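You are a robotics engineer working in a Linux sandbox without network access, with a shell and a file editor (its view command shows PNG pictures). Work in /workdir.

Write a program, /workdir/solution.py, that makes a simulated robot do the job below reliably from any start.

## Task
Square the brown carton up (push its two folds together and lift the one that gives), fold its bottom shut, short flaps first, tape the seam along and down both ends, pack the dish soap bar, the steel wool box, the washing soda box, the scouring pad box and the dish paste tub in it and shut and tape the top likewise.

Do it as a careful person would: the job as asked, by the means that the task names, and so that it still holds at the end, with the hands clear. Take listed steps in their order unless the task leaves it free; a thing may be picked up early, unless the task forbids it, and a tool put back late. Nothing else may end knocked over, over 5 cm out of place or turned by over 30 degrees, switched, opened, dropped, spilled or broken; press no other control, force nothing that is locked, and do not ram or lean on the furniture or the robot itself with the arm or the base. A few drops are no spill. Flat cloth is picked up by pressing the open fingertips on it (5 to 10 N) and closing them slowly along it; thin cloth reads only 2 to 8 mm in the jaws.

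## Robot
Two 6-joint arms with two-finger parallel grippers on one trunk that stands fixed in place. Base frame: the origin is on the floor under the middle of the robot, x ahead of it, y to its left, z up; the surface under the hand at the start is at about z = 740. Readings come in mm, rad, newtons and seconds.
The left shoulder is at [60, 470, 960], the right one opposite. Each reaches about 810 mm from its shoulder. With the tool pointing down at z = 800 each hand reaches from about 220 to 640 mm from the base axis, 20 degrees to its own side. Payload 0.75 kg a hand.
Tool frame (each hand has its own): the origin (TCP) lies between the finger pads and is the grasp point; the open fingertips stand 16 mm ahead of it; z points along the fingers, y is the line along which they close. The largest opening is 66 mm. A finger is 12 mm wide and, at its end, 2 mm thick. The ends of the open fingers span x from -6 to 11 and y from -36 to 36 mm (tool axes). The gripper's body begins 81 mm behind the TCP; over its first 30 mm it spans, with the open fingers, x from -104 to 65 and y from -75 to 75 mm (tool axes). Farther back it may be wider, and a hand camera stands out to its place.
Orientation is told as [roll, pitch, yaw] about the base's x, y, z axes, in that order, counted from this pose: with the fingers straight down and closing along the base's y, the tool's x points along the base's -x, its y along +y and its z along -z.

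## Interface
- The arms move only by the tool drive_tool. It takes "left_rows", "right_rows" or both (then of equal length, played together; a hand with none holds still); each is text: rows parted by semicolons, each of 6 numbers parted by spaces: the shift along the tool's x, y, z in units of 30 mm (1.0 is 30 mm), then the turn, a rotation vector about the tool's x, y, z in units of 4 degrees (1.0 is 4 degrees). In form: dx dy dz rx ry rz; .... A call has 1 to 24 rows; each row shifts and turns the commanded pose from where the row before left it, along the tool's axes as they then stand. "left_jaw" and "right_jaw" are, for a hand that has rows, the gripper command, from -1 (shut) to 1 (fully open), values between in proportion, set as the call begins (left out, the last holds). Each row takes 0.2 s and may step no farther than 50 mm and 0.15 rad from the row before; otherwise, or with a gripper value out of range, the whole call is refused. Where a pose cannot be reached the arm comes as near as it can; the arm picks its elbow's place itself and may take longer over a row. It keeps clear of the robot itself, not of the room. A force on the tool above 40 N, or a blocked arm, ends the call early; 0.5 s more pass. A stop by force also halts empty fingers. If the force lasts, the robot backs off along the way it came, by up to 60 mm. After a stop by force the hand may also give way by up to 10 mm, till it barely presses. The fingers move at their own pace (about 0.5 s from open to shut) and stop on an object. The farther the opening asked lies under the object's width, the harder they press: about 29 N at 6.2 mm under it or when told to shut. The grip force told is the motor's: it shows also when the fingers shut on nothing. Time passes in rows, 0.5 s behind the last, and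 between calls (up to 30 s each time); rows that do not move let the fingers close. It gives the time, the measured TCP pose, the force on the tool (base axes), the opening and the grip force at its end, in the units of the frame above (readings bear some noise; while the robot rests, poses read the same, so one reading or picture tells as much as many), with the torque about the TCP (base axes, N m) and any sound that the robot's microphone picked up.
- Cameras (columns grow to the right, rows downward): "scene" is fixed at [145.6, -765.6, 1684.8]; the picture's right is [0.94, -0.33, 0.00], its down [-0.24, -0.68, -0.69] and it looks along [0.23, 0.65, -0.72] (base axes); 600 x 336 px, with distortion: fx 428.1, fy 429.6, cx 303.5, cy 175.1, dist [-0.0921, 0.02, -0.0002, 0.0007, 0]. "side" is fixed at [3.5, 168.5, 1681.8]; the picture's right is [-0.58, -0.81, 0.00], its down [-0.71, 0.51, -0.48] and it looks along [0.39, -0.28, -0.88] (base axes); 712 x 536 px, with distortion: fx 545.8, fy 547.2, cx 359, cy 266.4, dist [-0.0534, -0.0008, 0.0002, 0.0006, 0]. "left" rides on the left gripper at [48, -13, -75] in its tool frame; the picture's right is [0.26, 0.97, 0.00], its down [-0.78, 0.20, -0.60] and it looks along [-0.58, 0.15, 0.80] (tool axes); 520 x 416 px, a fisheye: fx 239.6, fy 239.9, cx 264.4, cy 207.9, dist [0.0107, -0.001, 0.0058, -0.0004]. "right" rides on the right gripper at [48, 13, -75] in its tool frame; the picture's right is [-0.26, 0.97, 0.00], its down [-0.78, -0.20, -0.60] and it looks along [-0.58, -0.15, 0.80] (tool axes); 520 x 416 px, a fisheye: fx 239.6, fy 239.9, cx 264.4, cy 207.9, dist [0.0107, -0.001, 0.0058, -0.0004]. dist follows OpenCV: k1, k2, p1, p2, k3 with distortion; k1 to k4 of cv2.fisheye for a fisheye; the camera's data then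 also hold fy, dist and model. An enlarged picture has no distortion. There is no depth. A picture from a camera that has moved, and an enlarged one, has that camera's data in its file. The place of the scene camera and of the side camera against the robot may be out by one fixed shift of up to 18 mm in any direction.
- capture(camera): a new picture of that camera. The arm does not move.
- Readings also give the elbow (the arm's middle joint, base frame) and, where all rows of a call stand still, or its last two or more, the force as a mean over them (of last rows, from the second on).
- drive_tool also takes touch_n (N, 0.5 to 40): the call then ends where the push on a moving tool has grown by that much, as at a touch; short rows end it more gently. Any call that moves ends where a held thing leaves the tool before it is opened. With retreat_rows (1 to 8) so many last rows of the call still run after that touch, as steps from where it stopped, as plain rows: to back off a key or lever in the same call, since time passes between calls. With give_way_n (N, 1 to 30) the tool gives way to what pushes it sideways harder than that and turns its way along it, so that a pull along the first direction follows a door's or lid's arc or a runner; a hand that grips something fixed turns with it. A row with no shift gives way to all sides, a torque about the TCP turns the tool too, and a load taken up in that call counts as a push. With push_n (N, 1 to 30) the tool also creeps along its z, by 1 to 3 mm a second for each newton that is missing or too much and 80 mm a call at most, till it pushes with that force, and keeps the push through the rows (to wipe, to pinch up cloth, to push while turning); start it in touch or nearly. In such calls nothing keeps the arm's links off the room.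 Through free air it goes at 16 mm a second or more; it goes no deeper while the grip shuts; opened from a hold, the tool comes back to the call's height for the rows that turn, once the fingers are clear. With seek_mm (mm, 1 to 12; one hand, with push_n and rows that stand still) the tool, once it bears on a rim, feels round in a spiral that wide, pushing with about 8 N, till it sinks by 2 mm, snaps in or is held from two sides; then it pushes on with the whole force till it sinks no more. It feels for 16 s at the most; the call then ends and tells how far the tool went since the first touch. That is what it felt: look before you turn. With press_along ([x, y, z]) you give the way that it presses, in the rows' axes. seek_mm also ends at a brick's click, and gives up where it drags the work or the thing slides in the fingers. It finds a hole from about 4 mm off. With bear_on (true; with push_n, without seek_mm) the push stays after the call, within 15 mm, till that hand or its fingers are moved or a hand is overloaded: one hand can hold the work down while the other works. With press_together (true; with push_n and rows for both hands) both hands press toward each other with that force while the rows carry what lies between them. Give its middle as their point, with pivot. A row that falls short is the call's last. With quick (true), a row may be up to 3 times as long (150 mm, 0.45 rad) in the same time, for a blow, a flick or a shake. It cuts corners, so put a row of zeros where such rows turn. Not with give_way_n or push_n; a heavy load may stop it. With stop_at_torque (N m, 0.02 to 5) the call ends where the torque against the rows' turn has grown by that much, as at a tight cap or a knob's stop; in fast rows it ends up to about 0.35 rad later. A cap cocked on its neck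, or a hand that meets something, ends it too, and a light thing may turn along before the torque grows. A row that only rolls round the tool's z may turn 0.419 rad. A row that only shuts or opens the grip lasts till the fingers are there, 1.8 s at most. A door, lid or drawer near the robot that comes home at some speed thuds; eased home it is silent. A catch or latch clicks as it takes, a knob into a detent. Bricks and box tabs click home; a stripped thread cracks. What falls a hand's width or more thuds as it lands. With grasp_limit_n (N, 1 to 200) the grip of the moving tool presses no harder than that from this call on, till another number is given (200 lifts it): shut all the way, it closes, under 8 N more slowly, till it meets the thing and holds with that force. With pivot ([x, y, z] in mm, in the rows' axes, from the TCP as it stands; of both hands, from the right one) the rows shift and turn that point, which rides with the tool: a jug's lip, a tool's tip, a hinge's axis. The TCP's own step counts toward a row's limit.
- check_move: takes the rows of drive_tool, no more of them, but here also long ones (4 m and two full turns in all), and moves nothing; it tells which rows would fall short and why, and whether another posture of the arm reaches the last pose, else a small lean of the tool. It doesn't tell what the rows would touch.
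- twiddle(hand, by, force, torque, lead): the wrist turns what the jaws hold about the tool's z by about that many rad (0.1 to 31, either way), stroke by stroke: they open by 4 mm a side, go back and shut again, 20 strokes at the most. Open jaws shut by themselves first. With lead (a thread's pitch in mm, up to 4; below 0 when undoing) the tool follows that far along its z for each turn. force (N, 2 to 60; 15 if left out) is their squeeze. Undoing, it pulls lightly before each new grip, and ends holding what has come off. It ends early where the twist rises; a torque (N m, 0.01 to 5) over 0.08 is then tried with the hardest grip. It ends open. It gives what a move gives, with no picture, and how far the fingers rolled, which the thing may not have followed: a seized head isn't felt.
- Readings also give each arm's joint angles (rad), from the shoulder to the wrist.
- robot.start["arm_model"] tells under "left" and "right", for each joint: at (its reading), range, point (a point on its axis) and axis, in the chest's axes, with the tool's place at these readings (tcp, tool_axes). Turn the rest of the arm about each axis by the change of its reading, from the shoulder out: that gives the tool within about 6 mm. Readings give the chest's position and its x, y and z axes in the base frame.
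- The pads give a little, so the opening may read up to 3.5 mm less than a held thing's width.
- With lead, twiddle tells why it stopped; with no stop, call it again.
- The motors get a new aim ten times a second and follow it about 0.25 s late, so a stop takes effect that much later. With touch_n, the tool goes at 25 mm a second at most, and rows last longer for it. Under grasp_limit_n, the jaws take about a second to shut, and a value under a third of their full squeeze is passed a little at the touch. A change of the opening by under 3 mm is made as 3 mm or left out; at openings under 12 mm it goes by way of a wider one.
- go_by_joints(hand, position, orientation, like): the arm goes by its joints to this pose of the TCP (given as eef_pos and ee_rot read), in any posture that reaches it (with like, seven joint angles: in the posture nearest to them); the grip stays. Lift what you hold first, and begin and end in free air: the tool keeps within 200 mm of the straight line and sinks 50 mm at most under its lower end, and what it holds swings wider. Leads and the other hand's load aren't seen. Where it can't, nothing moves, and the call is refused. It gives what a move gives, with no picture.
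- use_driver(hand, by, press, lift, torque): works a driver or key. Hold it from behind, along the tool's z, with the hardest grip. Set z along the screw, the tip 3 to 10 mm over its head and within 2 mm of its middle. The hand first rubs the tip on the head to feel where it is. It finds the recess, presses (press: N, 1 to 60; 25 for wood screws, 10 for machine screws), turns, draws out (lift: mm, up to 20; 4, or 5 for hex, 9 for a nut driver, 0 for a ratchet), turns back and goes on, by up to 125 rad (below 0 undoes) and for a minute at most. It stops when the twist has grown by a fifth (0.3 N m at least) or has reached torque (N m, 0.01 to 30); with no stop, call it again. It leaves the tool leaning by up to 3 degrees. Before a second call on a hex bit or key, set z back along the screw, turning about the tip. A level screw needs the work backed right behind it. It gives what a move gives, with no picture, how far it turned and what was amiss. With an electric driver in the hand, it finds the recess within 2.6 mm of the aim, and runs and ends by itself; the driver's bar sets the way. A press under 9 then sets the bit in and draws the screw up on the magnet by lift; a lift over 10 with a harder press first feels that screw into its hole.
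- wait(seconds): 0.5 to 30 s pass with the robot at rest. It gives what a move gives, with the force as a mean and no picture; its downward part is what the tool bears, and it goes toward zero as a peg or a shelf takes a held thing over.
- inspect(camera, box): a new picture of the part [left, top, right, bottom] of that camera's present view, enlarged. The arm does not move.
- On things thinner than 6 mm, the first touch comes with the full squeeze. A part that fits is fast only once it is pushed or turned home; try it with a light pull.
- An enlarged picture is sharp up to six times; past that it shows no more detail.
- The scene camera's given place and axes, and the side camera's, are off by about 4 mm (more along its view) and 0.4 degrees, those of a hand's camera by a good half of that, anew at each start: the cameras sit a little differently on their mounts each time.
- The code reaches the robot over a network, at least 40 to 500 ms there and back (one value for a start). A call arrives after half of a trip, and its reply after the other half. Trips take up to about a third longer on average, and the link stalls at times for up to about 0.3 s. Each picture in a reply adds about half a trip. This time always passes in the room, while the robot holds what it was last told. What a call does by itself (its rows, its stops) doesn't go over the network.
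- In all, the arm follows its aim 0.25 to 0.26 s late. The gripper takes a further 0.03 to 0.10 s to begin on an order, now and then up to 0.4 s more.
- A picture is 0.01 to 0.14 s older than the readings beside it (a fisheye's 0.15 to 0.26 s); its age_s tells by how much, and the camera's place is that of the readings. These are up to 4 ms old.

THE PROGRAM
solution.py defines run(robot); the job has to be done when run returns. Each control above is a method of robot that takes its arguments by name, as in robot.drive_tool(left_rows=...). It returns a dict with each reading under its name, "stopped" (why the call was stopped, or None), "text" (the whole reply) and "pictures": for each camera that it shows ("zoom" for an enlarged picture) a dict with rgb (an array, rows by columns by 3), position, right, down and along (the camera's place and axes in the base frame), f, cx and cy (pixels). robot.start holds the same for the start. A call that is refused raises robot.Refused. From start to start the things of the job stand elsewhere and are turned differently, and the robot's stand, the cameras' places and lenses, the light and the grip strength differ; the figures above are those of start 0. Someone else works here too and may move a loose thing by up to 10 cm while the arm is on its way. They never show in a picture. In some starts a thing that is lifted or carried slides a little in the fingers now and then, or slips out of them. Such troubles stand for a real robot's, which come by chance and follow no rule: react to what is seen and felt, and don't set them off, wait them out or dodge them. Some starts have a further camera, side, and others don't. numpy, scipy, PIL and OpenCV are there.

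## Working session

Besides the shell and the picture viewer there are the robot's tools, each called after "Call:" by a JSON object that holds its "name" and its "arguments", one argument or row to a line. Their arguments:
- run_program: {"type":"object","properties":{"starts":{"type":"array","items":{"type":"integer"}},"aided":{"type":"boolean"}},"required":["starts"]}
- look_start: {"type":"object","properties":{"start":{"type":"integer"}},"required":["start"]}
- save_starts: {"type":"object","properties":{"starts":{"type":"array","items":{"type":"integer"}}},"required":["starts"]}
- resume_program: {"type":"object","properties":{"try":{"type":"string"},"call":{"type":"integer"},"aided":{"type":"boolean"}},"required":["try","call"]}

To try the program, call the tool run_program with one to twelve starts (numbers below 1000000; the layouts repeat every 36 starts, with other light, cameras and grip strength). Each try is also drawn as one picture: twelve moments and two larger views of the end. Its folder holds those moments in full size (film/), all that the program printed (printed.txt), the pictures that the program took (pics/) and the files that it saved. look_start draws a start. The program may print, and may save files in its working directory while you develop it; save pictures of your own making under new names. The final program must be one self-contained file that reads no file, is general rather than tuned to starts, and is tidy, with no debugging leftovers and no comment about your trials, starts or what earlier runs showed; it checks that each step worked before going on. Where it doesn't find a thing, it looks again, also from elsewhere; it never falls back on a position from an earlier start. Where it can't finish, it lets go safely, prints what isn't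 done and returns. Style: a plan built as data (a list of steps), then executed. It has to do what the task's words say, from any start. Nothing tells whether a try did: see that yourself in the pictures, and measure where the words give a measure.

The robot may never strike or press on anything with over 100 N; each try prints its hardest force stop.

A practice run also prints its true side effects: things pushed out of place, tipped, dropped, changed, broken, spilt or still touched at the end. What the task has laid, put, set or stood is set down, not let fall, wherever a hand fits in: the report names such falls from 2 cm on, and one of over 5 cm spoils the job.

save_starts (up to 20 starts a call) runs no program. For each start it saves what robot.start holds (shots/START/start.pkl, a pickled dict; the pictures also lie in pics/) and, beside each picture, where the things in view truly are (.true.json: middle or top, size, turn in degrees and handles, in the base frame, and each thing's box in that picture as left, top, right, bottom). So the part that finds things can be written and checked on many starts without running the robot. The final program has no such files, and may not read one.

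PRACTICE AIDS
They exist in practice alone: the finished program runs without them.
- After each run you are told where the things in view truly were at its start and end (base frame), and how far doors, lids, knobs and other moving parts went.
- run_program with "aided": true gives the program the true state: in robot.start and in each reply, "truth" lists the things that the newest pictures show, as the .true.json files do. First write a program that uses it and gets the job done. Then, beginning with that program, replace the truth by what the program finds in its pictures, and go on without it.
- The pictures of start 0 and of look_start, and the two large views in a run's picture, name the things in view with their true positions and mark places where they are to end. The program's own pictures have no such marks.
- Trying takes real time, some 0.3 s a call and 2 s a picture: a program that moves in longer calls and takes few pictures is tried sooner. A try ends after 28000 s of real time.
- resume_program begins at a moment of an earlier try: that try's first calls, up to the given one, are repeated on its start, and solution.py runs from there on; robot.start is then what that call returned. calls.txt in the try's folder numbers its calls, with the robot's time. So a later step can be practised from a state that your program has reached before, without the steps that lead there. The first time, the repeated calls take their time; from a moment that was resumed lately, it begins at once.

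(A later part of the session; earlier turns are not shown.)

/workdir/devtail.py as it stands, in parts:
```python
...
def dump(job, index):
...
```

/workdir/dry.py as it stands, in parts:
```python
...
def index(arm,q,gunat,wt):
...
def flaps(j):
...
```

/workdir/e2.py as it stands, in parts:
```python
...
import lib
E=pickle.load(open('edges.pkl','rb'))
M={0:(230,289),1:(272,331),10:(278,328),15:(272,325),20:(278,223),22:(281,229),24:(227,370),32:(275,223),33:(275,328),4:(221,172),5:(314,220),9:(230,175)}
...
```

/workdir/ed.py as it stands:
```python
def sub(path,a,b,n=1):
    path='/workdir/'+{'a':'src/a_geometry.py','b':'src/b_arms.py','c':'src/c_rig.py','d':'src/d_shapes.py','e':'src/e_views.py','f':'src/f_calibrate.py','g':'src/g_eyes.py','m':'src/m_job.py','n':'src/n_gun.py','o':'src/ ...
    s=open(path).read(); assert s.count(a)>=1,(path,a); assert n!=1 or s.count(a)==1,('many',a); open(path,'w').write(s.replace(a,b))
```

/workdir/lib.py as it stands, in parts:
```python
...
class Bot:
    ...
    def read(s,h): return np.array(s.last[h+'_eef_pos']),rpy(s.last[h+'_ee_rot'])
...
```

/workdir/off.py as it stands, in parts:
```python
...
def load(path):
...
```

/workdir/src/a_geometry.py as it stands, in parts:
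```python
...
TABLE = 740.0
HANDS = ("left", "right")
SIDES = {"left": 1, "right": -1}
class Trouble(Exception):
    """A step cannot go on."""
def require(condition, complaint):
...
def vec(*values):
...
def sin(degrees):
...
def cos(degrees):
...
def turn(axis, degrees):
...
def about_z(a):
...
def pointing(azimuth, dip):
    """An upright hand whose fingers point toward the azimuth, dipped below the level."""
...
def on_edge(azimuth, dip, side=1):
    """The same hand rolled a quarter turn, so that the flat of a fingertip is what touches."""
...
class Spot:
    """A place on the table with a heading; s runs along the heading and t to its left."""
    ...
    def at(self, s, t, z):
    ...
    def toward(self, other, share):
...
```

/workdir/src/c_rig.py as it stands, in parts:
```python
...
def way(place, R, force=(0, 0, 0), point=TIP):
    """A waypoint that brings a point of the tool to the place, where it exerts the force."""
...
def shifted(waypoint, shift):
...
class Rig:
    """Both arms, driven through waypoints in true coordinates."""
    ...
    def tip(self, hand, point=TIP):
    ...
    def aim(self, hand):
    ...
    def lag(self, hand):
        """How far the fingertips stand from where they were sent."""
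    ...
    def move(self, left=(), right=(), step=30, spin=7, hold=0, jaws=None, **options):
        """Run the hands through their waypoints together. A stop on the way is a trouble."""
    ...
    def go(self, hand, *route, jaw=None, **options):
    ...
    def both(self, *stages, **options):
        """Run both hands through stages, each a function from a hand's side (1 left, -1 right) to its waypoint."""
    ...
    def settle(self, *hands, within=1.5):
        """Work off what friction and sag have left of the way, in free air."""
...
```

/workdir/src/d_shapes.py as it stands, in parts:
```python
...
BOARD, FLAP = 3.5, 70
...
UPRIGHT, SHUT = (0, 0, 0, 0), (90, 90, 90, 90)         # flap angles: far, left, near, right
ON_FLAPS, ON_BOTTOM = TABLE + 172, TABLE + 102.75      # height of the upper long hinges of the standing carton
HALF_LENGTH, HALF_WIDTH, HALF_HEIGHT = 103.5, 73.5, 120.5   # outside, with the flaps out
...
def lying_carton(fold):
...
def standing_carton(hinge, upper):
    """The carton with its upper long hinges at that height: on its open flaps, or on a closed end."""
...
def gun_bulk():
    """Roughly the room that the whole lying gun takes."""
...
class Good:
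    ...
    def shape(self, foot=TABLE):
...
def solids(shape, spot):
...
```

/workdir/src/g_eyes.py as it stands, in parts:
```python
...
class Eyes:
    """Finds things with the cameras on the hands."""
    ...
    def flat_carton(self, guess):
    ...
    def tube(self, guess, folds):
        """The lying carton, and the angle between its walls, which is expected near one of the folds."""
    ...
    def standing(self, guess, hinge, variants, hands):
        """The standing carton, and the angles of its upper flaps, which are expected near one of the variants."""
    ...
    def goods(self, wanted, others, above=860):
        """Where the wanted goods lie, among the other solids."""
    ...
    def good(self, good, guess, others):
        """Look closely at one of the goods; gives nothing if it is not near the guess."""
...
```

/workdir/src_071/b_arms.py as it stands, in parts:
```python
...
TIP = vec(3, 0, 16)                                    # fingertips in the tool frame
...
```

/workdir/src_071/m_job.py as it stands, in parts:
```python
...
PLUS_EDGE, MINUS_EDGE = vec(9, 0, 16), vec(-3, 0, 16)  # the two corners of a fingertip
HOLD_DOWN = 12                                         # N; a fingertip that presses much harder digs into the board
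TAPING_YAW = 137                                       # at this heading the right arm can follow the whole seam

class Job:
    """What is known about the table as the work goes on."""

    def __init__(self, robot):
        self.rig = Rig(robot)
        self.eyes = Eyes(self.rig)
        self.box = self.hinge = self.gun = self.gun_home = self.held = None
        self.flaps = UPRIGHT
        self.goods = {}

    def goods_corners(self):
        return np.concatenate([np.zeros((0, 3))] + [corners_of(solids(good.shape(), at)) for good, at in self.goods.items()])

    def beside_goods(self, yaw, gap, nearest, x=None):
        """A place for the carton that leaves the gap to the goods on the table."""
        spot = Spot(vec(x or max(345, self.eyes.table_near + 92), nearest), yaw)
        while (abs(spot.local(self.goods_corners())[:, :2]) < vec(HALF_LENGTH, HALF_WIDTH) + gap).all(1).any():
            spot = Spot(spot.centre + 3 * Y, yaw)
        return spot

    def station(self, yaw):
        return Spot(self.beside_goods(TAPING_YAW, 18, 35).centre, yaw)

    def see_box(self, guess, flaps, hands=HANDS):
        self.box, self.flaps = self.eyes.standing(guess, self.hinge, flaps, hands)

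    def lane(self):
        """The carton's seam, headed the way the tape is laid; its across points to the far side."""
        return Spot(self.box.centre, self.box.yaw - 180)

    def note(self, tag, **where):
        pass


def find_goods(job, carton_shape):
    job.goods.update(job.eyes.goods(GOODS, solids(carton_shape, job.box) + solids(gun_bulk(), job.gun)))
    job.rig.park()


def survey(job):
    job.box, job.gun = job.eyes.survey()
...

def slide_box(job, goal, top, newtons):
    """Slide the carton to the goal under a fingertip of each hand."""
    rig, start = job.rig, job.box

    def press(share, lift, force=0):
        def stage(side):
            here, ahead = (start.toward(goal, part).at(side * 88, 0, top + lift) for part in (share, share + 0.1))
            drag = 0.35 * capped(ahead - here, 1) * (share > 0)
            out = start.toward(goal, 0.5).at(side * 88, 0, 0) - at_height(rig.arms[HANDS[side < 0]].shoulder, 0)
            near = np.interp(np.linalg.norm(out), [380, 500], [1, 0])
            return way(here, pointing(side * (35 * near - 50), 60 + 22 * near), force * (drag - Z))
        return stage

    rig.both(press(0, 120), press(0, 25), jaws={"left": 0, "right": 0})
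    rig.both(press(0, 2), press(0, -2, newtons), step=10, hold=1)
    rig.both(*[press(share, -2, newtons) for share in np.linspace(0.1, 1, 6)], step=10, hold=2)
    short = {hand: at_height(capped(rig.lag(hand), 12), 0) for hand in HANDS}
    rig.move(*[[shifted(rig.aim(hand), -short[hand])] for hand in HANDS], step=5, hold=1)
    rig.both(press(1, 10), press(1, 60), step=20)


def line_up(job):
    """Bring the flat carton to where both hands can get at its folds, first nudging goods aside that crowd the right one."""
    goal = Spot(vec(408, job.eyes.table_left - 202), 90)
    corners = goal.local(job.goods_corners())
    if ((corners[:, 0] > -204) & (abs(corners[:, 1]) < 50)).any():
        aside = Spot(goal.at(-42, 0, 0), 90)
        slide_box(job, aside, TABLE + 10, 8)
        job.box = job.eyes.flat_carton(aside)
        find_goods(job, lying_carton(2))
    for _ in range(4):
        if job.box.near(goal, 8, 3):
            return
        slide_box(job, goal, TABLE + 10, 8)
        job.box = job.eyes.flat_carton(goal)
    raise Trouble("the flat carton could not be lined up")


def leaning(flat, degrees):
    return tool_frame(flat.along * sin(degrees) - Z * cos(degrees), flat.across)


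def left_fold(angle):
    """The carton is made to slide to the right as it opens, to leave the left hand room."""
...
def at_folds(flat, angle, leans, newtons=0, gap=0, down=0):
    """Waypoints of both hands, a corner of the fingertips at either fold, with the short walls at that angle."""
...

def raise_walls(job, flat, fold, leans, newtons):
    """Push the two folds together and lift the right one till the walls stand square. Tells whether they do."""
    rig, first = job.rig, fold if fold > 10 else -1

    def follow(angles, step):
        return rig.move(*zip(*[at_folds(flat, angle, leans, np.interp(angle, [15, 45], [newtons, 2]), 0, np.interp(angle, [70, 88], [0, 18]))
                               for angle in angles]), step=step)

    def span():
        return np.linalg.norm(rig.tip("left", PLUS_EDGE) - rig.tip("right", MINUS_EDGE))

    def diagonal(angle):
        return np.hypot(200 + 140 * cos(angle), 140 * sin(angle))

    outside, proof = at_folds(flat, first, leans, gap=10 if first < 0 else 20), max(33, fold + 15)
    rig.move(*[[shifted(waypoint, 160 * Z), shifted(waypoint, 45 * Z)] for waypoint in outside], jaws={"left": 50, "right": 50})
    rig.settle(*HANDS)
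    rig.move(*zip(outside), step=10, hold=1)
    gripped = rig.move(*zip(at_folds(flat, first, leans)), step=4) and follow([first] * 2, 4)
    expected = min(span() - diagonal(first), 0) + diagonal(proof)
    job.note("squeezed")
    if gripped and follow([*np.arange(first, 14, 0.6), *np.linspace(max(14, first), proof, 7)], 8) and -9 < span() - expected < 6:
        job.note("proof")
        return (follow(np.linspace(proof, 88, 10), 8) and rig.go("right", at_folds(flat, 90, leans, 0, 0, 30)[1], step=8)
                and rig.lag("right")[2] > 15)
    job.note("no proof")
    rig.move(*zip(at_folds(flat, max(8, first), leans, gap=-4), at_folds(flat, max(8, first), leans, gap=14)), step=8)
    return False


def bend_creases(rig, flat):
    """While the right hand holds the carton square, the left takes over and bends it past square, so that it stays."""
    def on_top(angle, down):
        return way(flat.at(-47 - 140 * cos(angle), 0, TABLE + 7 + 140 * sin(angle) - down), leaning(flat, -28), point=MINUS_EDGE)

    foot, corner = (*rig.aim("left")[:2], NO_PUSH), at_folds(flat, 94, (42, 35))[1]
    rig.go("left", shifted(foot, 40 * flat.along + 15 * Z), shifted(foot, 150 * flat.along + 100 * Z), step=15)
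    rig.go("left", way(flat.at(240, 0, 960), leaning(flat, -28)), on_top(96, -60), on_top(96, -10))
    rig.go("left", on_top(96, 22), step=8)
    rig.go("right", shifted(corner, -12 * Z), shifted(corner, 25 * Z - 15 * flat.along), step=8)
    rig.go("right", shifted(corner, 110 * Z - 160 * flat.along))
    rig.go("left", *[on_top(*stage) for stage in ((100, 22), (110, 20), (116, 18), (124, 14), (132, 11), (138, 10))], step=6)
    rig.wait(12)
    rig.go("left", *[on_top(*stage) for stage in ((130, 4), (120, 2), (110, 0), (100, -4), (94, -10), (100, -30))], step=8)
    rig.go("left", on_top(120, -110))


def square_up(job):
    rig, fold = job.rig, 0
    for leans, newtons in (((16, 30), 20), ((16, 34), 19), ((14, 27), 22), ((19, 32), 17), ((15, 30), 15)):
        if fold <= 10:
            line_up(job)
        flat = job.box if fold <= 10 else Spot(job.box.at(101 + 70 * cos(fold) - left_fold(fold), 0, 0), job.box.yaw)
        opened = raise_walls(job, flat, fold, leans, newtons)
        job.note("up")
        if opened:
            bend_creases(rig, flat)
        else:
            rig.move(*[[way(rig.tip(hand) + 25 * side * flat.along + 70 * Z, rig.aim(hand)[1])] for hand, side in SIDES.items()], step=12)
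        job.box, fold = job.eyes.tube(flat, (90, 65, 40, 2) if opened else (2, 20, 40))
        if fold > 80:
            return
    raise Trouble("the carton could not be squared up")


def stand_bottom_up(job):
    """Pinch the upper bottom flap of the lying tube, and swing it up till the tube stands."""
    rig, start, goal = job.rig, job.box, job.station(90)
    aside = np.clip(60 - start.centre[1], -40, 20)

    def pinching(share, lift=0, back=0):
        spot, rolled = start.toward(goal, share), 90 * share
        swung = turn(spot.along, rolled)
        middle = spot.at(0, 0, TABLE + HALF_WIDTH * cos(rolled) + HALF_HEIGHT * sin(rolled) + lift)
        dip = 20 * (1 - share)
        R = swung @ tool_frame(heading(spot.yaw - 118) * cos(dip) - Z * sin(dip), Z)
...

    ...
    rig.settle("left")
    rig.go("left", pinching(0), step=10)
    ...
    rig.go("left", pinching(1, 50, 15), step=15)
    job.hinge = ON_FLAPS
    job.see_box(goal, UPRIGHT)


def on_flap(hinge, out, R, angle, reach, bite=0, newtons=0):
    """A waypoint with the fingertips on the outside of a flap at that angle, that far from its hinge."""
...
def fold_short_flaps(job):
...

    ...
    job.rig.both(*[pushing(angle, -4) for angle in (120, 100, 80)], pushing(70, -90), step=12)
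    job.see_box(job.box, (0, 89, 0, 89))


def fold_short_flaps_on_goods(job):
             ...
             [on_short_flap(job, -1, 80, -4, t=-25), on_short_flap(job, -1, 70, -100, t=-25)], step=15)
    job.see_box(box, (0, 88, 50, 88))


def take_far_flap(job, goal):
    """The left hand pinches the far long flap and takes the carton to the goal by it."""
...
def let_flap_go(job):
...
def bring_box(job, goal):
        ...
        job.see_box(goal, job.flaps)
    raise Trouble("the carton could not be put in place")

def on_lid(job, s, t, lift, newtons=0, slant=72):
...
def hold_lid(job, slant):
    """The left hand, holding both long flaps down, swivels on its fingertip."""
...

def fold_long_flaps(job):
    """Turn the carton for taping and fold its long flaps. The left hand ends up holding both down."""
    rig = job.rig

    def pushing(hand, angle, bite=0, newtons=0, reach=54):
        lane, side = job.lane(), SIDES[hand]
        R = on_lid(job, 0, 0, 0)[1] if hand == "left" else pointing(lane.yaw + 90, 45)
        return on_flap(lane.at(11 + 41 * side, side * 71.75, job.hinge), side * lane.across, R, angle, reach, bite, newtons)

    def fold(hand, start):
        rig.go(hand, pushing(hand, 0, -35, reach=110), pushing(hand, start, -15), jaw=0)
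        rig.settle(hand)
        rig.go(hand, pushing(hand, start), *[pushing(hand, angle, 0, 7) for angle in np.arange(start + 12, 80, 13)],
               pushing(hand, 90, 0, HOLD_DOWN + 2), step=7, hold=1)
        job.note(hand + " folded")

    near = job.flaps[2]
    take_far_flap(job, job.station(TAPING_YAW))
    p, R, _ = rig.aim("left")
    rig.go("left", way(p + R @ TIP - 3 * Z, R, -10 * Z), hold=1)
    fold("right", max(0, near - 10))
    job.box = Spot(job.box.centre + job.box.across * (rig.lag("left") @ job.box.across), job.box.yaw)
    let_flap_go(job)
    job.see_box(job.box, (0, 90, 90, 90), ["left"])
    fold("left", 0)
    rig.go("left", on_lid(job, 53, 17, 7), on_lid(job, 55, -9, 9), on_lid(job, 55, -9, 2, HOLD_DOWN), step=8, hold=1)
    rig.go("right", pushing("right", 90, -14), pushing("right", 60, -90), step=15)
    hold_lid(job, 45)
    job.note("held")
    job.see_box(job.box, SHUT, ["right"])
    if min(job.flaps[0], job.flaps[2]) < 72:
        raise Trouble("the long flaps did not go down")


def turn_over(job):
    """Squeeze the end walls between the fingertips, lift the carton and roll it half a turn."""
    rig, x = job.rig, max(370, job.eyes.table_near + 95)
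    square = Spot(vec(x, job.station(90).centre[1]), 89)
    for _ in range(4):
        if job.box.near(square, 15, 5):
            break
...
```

```bash
cd /workdir && cat > e3.py <<'E'
import pickle
from ed import sub
E=pickle.load(open('edges.pkl','rb')); E={l:(E[l][0]+5,E[l][1]) for l in range(36)}
E.update({5:(316,222),0:(228,289),6:(272,240),13:(275,340),14:(230,345)}); pickle.dump(E,open('edges.pkl','wb'))
s=open('src/m_job.py').read()
def swap(first,last,new):
    global s
    a=s.index(first); b=s.index(last,a) if last else len(s); s=s[:a]+new+s[b:]
swap('class Job:','def slide_box','''class Job:
    """What is known about the table as the work goes on."""

    def __init__(self, robot):
        self.rig = Rig(robot)
        self.eyes = Eyes(self.rig)
        self.box = self.hinge = self.gun = self.gun_home = None
        self.fold, self.flaps, self.goods = 0, UPRIGHT, {}
        self.held = None                               # how the gun sits in the right hand
        self.put_down = None                           # how to be rid of what the right hand carries

    def flat_place(self):
        return Spot(vec(max(408, self.eyes.table_near + 110), self.eyes.table_left - 202), 90)

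    def station(self, yaw, x=345):
        return Spot(vec(max(x, self.eyes.table_near + 70), 10), yaw)

    def lane(self):
        """The carton's seam, headed the way the tape is laid; its across points to the far side."""
        return Spot(self.box.centre, self.box.yaw - 180)

    def see_box(self, guess, *variants, hands=HANDS):
        self.box, self.flaps = self.eyes.standing(guess, self.hinge, variants, hands)

    def see_box_again(self):
        """Find the carton in whatever state a step that failed has left it."""
        if self.hinge:
            self.see_box(self.box, self.flaps, UPRIGHT, (0, 89, 0, 89), (0, 89, 50, 89), (50, 89, 50, 89), SHUT)
        elif self.box:
            self.box, self.fold = self.eyes.tube(self.box, (2, 20, 40, 65, 90))

    def bulk(self, but=None):
        """The room taken by the carton, the gun and the goods on the table."""
        box = standing_carton(self.hinge, UPRIGHT) if self.hinge else lying_carton(2)
        return (solids(box, self.box) + solids(gun_bulk(), self.gun)
                + [solid for good, spot in self.goods.items() if good is not but for solid in solids(good.shape(), spot)])

    def note(self, tag, **where):
        pass


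def survey(job):
    job.box, job.gun = job.eyes.survey()
    job.gun_home = job.gun


''')
swap('def line_up','def leaning','''def line_up(job):
    """Bring the flat carton to where both hands can get at its folds."""
    goal = job.flat_place()
    job.box = job.eyes.flat_carton(job.box)
    for _ in range(4):
        if job.box.near(goal, 8, 3):
            return
        slide_box(job, goal, TABLE + 10, 8)
        job.box = job.eyes.flat_carton(goal)
    raise Trouble("the flat carton will not lie straight")


''')
swap('def raise_walls','def bend_creases','''def raise_walls(job, flat, leans, newtons):
    """Push the two folds together and lift the right one till the walls stand square."""
    rig, first = job.rig, job.fold if job.fold > 10 else -1

    def follow(angles, step):
        rig.move(*zip(*[at_folds(flat, angle, leans, np.interp(angle, [15, 45], [newtons, 2]), 0, np.interp(angle, [70, 88], [0, 18]))
                        for angle in angles]), step=step)

    def span():
        return np.linalg.norm(rig.tip("left", PLUS_EDGE) - rig.tip("right", MINUS_EDGE))

    def diagonal(angle):
        return np.hypot(200 + 140 * cos(angle), 140 * sin(angle))

    outside, proof = at_folds(flat, first, leans, gap=10 if first < 0 else 20), max(33, first + 15)
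    rig.move(*[[shifted(waypoint, 160 * Z), shifted(waypoint, 45 * Z)] for waypoint in outside], jaws={"left": 50, "right": 50})
    rig.settle(*HANDS)
    rig.move(*zip(outside), step=10, hold=1)
    try:
        rig.move(*zip(at_folds(flat, first, leans)), step=4)
        follow([first] * 2, 4)
        expected = min(span() - diagonal(first), 0) + diagonal(proof)
        job.note("squeezed")
        follow([*np.arange(first, 14, 0.6), *np.linspace(max(14, first), proof, 7)], 8)
        require(-9 < span() - expected < 6, "the fold did not give")
    except Trouble:
        job.note("no proof")
        rig.move(*zip(at_folds(flat, max(8, first), leans, gap=-4), at_folds(flat, max(8, first), leans, gap=14)), step=8)
        raise
    follow(np.linspace(proof, 88, 10), 8)
    rig.go("right", at_folds(flat, 90, leans, 0, 0, 30)[1], step=8)
    require(rig.lag("right")[2] > 15, "the walls did not come up")


''')
swap('def square_up','def stand_bottom_up','''def square_up(job):
    rig = job.rig
    for leans, newtons in (((16, 30), 20), ((16, 34), 19), ((14, 27), 22), ((19, 32), 17), ((15, 30), 15)):
        if job.fold > 80:
            break
        if job.fold > 10:
            flat = Spot(job.box.at(101 + 70 * cos(job.fold) - left_fold(job.fold), 0, 0), job.box.yaw)
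        else:
            line_up(job)
            flat = job.box
        try:
            raise_walls(job, flat, leans, newtons)
            job.note("up")
            bend_creases(rig, flat)
        except Trouble:
            rig.move(*[[way(rig.tip(hand) + 25 * side * flat.along + 70 * Z, rig.aim(hand)[1])] for hand, side in SIDES.items()], step=12)
            job.box, job.fold = job.eyes.tube(flat, (2, 20, 40, 65, 90))
        else:
            job.box, job.fold = job.eyes.tube(flat, (90, 65, 40, 2))
    require(job.fold > 80, "the walls do not stay square")


''')
s=s.replace('''    job.hinge = ON_FLAPS
    job.see_box(goal, UPRIGHT)
''','''    job.box, job.flaps = job.eyes.standing(goal, ON_FLAPS, [UPRIGHT], HANDS)
    job.hinge = ON_FLAPS
''')
s=s.replace('''    job.see_box(job.box, (0, 89, 0, 89))
''','''    job.see_box(job.box, (0, 89, 0, 89), UPRIGHT)
    require(min(job.flaps[1::2]) > 65, "a short flap still stands")
''')
s=s.replace('''    job.see_box(box, (0, 88, 50, 88))
''','''    job.see_box(box, (0, 88, 50, 88), UPRIGHT)
    require(min(job.flaps[1::2]) > 65, "a short flap still stands")
''')
s=s.replace('"the carton could not be put in place"','"the carton does not come to its place"')
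swap('def fold_long_flaps',None,'''def fold_long_flaps(job):
    """Turn the carton for taping and fold its long flaps. The left hand ends up holding both down."""
    rig, places = job.rig, {"left": -6, "right": -30}

    def pushing(hand, angle, bite=0, newtons=0, reach=54):
        lane, side = job.lane(), SIDES[hand]
        R = on_lid(job, 0, 0, 0)[1] if hand == "left" else pointing(lane.yaw + 90, 45)
        return on_flap(lane.at(places[hand], side * 71.75, job.hinge), side * lane.across, R, angle, reach, bite, newtons)

    def fold(start, *hands):
        rig.move(**{hand: [pushing(hand, 0, -35, reach=110), pushing(hand, start, -15)] for hand in hands}, jaws=dict.fromkeys(hands, 0))
        rig.settle(*hands)
        rig.move(**{hand: [pushing(hand, start), *[pushing(hand, angle, 0, 7) for angle in np.arange(start + 12, 80, 13)],
                           pushing(hand, 90, 0, HOLD_DOWN + 2)] for hand in hands}, step=7, hold=1)
        job.note(hands[0] + " folded")
        require(all(abs(rig.lag(hand)[2]) < 10 for hand in hands), "a long flap does not lie flat under the finger")

    far, _, near, _ = job.flaps
    if far < 25:
        take_far_flap(job, job.station(TAPING_YAW))
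        rig.go("left", way(rig.aim("left")[0] + rig.aim("left")[1] @ TIP - 3 * Z, rig.aim("left")[1], -10 * Z), hold=1)
        fold(max(0, near - 10), "right")
        job.box = Spot(job.box.centre + job.box.across * (rig.lag("left") @ job.box.across), job.box.yaw)
        let_flap_go(job)
        job.see_box(job.box, (0, 90, 90, 90), hands=["left"])
        fold(0, "left")
    else:
        fold(min(far, near, 70) - 15, *HANDS)
        job.box = job.station(job.box.yaw)
        rig.move(*[[pushing(hand, 90, 0, HOLD_DOWN)] for hand in HANDS], step=6, hold=1)
    rig.go("left", on_lid(job, 0, 17, 8), on_lid(job, 45, 12, 9), on_lid(job, 55, -9, 9), on_lid(job, 55, -9, 2, HOLD_DOWN), step=8, hold=1)
    rig.go("right", pushing("right", 90, -14), pushing("right", 60, -90), step=15)
    hold_lid(job, 45)
    job.note("held")
    job.see_box(job.box, SHUT, (50, 89, 50, 89), hands=["right"])
    require(min(job.flaps[::2]) > 72 and abs(rig.lag("left")[2]) < 10, "the long flaps are not held down")


def slide_shut_box(job, goal):
    for _ in range(4):
        if job.box.near(goal, 15, 5):
            return
        slide_box(job, goal, job.hinge + BOARD, 7)
        job.see_box(goal, SHUT)
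    raise Trouble("the carton does not come to its place")


def turn_over(job):
    """Squeeze the end walls between the fingertips, lift the carton and roll it half a turn."""
    rig, goal = job.rig, job.station(90, 370)
    slide_shut_box(job, goal)
    start = job.box

    def squeezing(share, lift, gap=-2, newtons=10):
        spot = start.toward(goal, share)

        def stage(side):
            R = on_edge(spot.yaw, 30)
            if side > 0:
                R = pointing(spot.yaw - 180, 0) @ about_z(np.radians(90 + 180 * share))
            return way(spot.at(side * (HALF_LENGTH + gap), 0, 828 + lift), R, -side * newtons * spot.along)
        return stage

    def carry(*stages, **options):
        rig.both(*stages, **options)
        job.note("carried")
        require((rig.tip("left") - rig.tip("right")) @ start.along > 2 * HALF_LENGTH - 20, "the carton is not between the hands")

    rig.both(squeezing(0, 130, 40, 0), squeezing(0, 0, 15, 0), jaws={"left": 50, "right": 0})
    rig.settle(*HANDS)
    carry(squeezing(0, 0, 2, 0), squeezing(0, 0), step=5, hold=1)
    carry(squeezing(0, 40), step=10)
    carry(*[squeezing(share, 40) for share in np.linspace(0.1, 1, 10)], hold=3)
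    rig.both(squeezing(1, 8), squeezing(1, -2), step=6, hold=1)
    job.hinge, job.box, job.flaps = ON_BOTTOM, goal, UPRIGHT
    rig.both(squeezing(1, 0, 10, 0), squeezing(1, 20, 40, 0), squeezing(1, 150, 60, 0), step=20)
    job.see_box(goal, UPRIGHT)
''')
open('src/m_job.py','w').write(s)
E
python3 e3.py; grep -h "folded\|held" runs/071_start{0,33,20,4}/log.txt | grep -v eyes | sed -E 's/\.[0-9]//g; s/ +/ /g; s/\[ /[/g' | cut -c1-200 | head -24; grep -h "squeezed\|lifted\|rolled" runs/071_start{0,33,20}/log.txt | sed -E 's/\.[0-9]//g; s/ +/ /g; s/\[ /[/g' | cut -c1-130 | tail -4
```

```text
#145 right folded: l[379 113 952. ] d[7. 5 2. ] F[2. 2. 22.] r[313 43 915] d[2 0 0] F[1. 2. 17.] Fb=90 Lb=90 Rb=90 Ft=5 box[348. 34. 861.] 136
#155 left folded: l[401 22 910] d[0 0 -4] F[7. -1. 21.] r[313 43 915] d[2 0 0] F[-1. -1. 18.] Kb=90 Fb=90 Lb=90 Rb=90 Kt=8 box[347. 33. 861.] 136
#159 held: l[385 1 911] d[0 0 -2] F[6. -6. 8.] r[281 14 1019] d[0 0 -0] F[3. 6. -1.] Kb=89 Fb=90 Lb=92 Rb=90 Kt=7 box[346 34. 861. ] 136
#478 right folded: l[372 107 881] d[0 -0 0] F[-3. 4. 14.] r[312 41 846] d[1 -1. 1] F[-8. -14. 20.] Kb=90 Fb=90 Lb=90 Kt=90 Lt=90 Rt=90 box[343. 24 792] 136 soda[-3 -26 761] y0 t0 paste[0 -29 798] y-30
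#487 left folded: l[397 12 842] d[-1. 0 -3] F[4. -1. 18.] r[313 43 847. ] d[2 0 1] F[-4. -8. 19.] Kb=90 Rb=90 Kt=90 Ft=90 Lt=90 Rt=90 box[343 26. 792. ] 135 soda[-3 -26 761] y1 t0 paste[0 -29 798] y-2
#491 held: l[382 -8. 842] d[0 1 -2. ] F[10. -9. 5.] r[275 5 949] d[-2 1 -0] F[3. 7. -2.] Kb=90 Fb=90 Rb=90 Kt=90 Ft=88 Lt=90 Rt=90 box[343 27. 792. ] 135 soda[-2 -25 761] y1 t0 paste[0 -29 798] y-29 t
#223 right folded: l[398 125 951] d[5 8 1] F[7. 3. 7.] r[332 51 915] d[0 -0 0] F[-4. -9. 20.] Kb=3 Fb=90 Lb=90 Rb=90 box[373 54 861. ] 138
#232 left folded: l[423 36 911] d[0 0 -3] F[5. -2. 20.] r[333 51 915] d[1 0 0] F[-2. -2. 18.] Kb=90 Fb=90 Lb=90 Rb=90 Kt=8 box[373 53 861. ] 138
#236 held: l[407 14 912] d[0 0 -1] F[8. -6. 9.] r[303 25 1019] d[1 -0 -0] F[3. 8. 0.] Kb=89 Fb=90 Lb=91 Rb=90 Kt=6 box[371 52 861. ] 138
#542 right folded: l[393 109 883] d[0 1 2] F[4. -2. 10.] r[332 39 847. ] d[0 -2 1] F[-8. -16. 21.] Kb=90 Fb=90 Lb=90 Kt=90 Lt=90 Rt=90 box[369. 33 792. ] 137 soda[4 -26 761] y3 t0 paste[1 -23 798] y-1
#550 left folded: l[421 16 842] d[1 3 -2] F[5. 1. 21.] r[333 41 846] d[1 -0 1. ] F[-4. -9. 19.] Kb=90 Rb=90 Kt=90 Ft=90 Lt=90 Rt=90 box[370. 35. 792.] 136 soda[4 -26 761] y4 t0 paste[2 -23 798] y-16 t
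#554 held: l[405 -6 843] d[1 2 -1] F[8. -8. 8.] r[300 2 951] d[0 -1 1] F[2. 6. -2.] Kb=90 Fb=90 Rb=90 Kt=90 Ft=88 Lt=90 Rt=90 box[370. 35 792. ] 136 soda[4 -26 761] y4 t0 paste[2 -22 798] y-16 t0 pad[
#128 right folded: l[399 115 950] d[4 7 0] F[3. 4. 4.] r[333 42. 915] d[-0 -0 0] F[-3. -4. 19.] Kb=3 Fb=90 Lb=90 Rb=90 box[370 47. 861. ] 137
#138 left folded: l[424 26 911] d[2 1 -3] F[6. 1. 21.] r[334. 42 915] d[0 -0 0] F[-2. -3. 17.] Kb=90 Fb=90 Lb=90 Rb=90 box[371. 47 861. ] 137
#142 held: l[406 3 912] d[0 -0 -1] F[7. -6. 8.] r[297 16 1017] d[-3 -0. -1] F[2. 3. -2.] Kb=88 Fb=90 Lb=90 Rb=90 Kt=7 box[370. 46 861. ] 137
#453 right folded: l[397 107 884] d[2 -0 3] F[-5. 3. 21.] r[332 40 846] d[-1 -2 1. ] F[-1. -3. 16.] Kb=90 Fb=90 Lb=90 Kt=90 Lt=90 Rt=90 box[368 35. 792. ] 136 soda[-1 -25 761] y3 t0 paste[-1 -27 798] 
#463 left folded: l[426 19 821. ] d[4 11 -24] F[8. 1. 3.] r[333 41 846] d[-0 -1 0] F[-2. -1. 17.] Fb=90 Lb=90 Kt=90 Lt=90 Rt=90 box[344 8. 792. ] 117 soda[-2 -25 761] y2 t0 paste[-1 -28 798] y66 t0 pa
#467 held: l[401 -5. 818] d[-2 7 -25] F[9. -5. -3.] r[299 -1 947] d[-1 -2 -2] F[2. 6. -3.] Fb=90 Lb=90 Rb=90 Kt=53 Ft=3 Lt=89 Rt=89 box[296 -19 792] 114 soda[-2 -25 762] y2 t0 paste[0 -27 799] y66 t0 
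#134 right folded: l[378 117 949. ] d[6 9 -1. ] F[5. 2. 6.] r[311 42 916] d[0 -0 1] F[-5. -7. 19.] Kb=3 Fb=90 Lb=90 Rb=90 box[352. 52. 861.] 138
#144 left folded: l[398 30 912] d[0 2 -2] F[6. -0. 23.] r[312 43. 916] d[1 0 1] F[-1. -2. 18.] Kb=90 Fb=90 Lb=90 Rb=90 Kt=8 box[352. 51 861. ] 138
#148 held: l[380 8 913] d[-1 1 -0] F[7. -6. 10.] r[276 21 1016] d[-1. 1 -2] F[2. 8. -1.] Kb=88 Fb=90 Lb=91 Rb=90 Kt=6 box[349 51 861. ] 138
#434 right folded: l[373 108. 882] d[1 -0. 1] F[-3. 6. 15.] r[310 39 847] d[-0 -2 1] F[-9. -17. 23.] Kb=90 Fb=90 Lb=90 Kt=90 Lt=90 Rt=90 box[349. 38 792] 136 soda[2 -27 761] y3 t0 paste[0 -29 798] y50
#444 left folded: l[404 23 841] d[8 12 -4] F[4. 10. 18.] r[312 42 843] d[1 0 -2] F[-1. -2. 16.] Kb=90 Fb=90 Lb=90 Kt=90 Lt=91 Rt=90 box[327. 11 792. ] 121 soda[1 -26 761] y2 t0 paste[-1 -28 798] y49 t
#448 held: l[377 0 821] d[-1 10 -22] F[8. -3. -3.] r[272 2 948] d[-2 -1 -1] F[3. 7. -4.] Fb=90 Lb=90 Rb=90 Kt=53 Ft=5 Lt=89 Rt=89 box[281. -15 792. ] 115 soda[1 -27 761] y2 t0 paste[-1 -28 798] y49 t0
#334 rolled: l[371 138 866] d[1 0 -1. ] F[-4. 14. 0.] r[375 -69 865] d[4 -4 -2] F[8. -9. -5.] Fb=90 Lb=90 Rb=90 Lt=4 box[370 34. 8
#241 squeezed: l[369 133 830] d[0 0 2] F[-2. 16. -1.] r[377 -72 826] d[0 -2 -1] F[-4. -18. 3.] Kb=90 Fb=90 Lb=90 Rb=90 box[376. 31
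#243 lifted: l[367 133 866] d[-1 1 -1] F[4. 11. -8.] r[376 -71 861] d[-0 -1 -6. ] F[1. -12. -6.] Kb=90 Fb=90 Lb=90 Rb=90 Lt=5 box[
#247 rolled: l[371 114 869] d[0 3. 1] F[-1. 14. 1.] r[370 -91 864] d[-0 -0 -3] F[5. -7. -5.] Fb=90 Lb=90 Rb=90 Lt=3 box[365 12. 84
```

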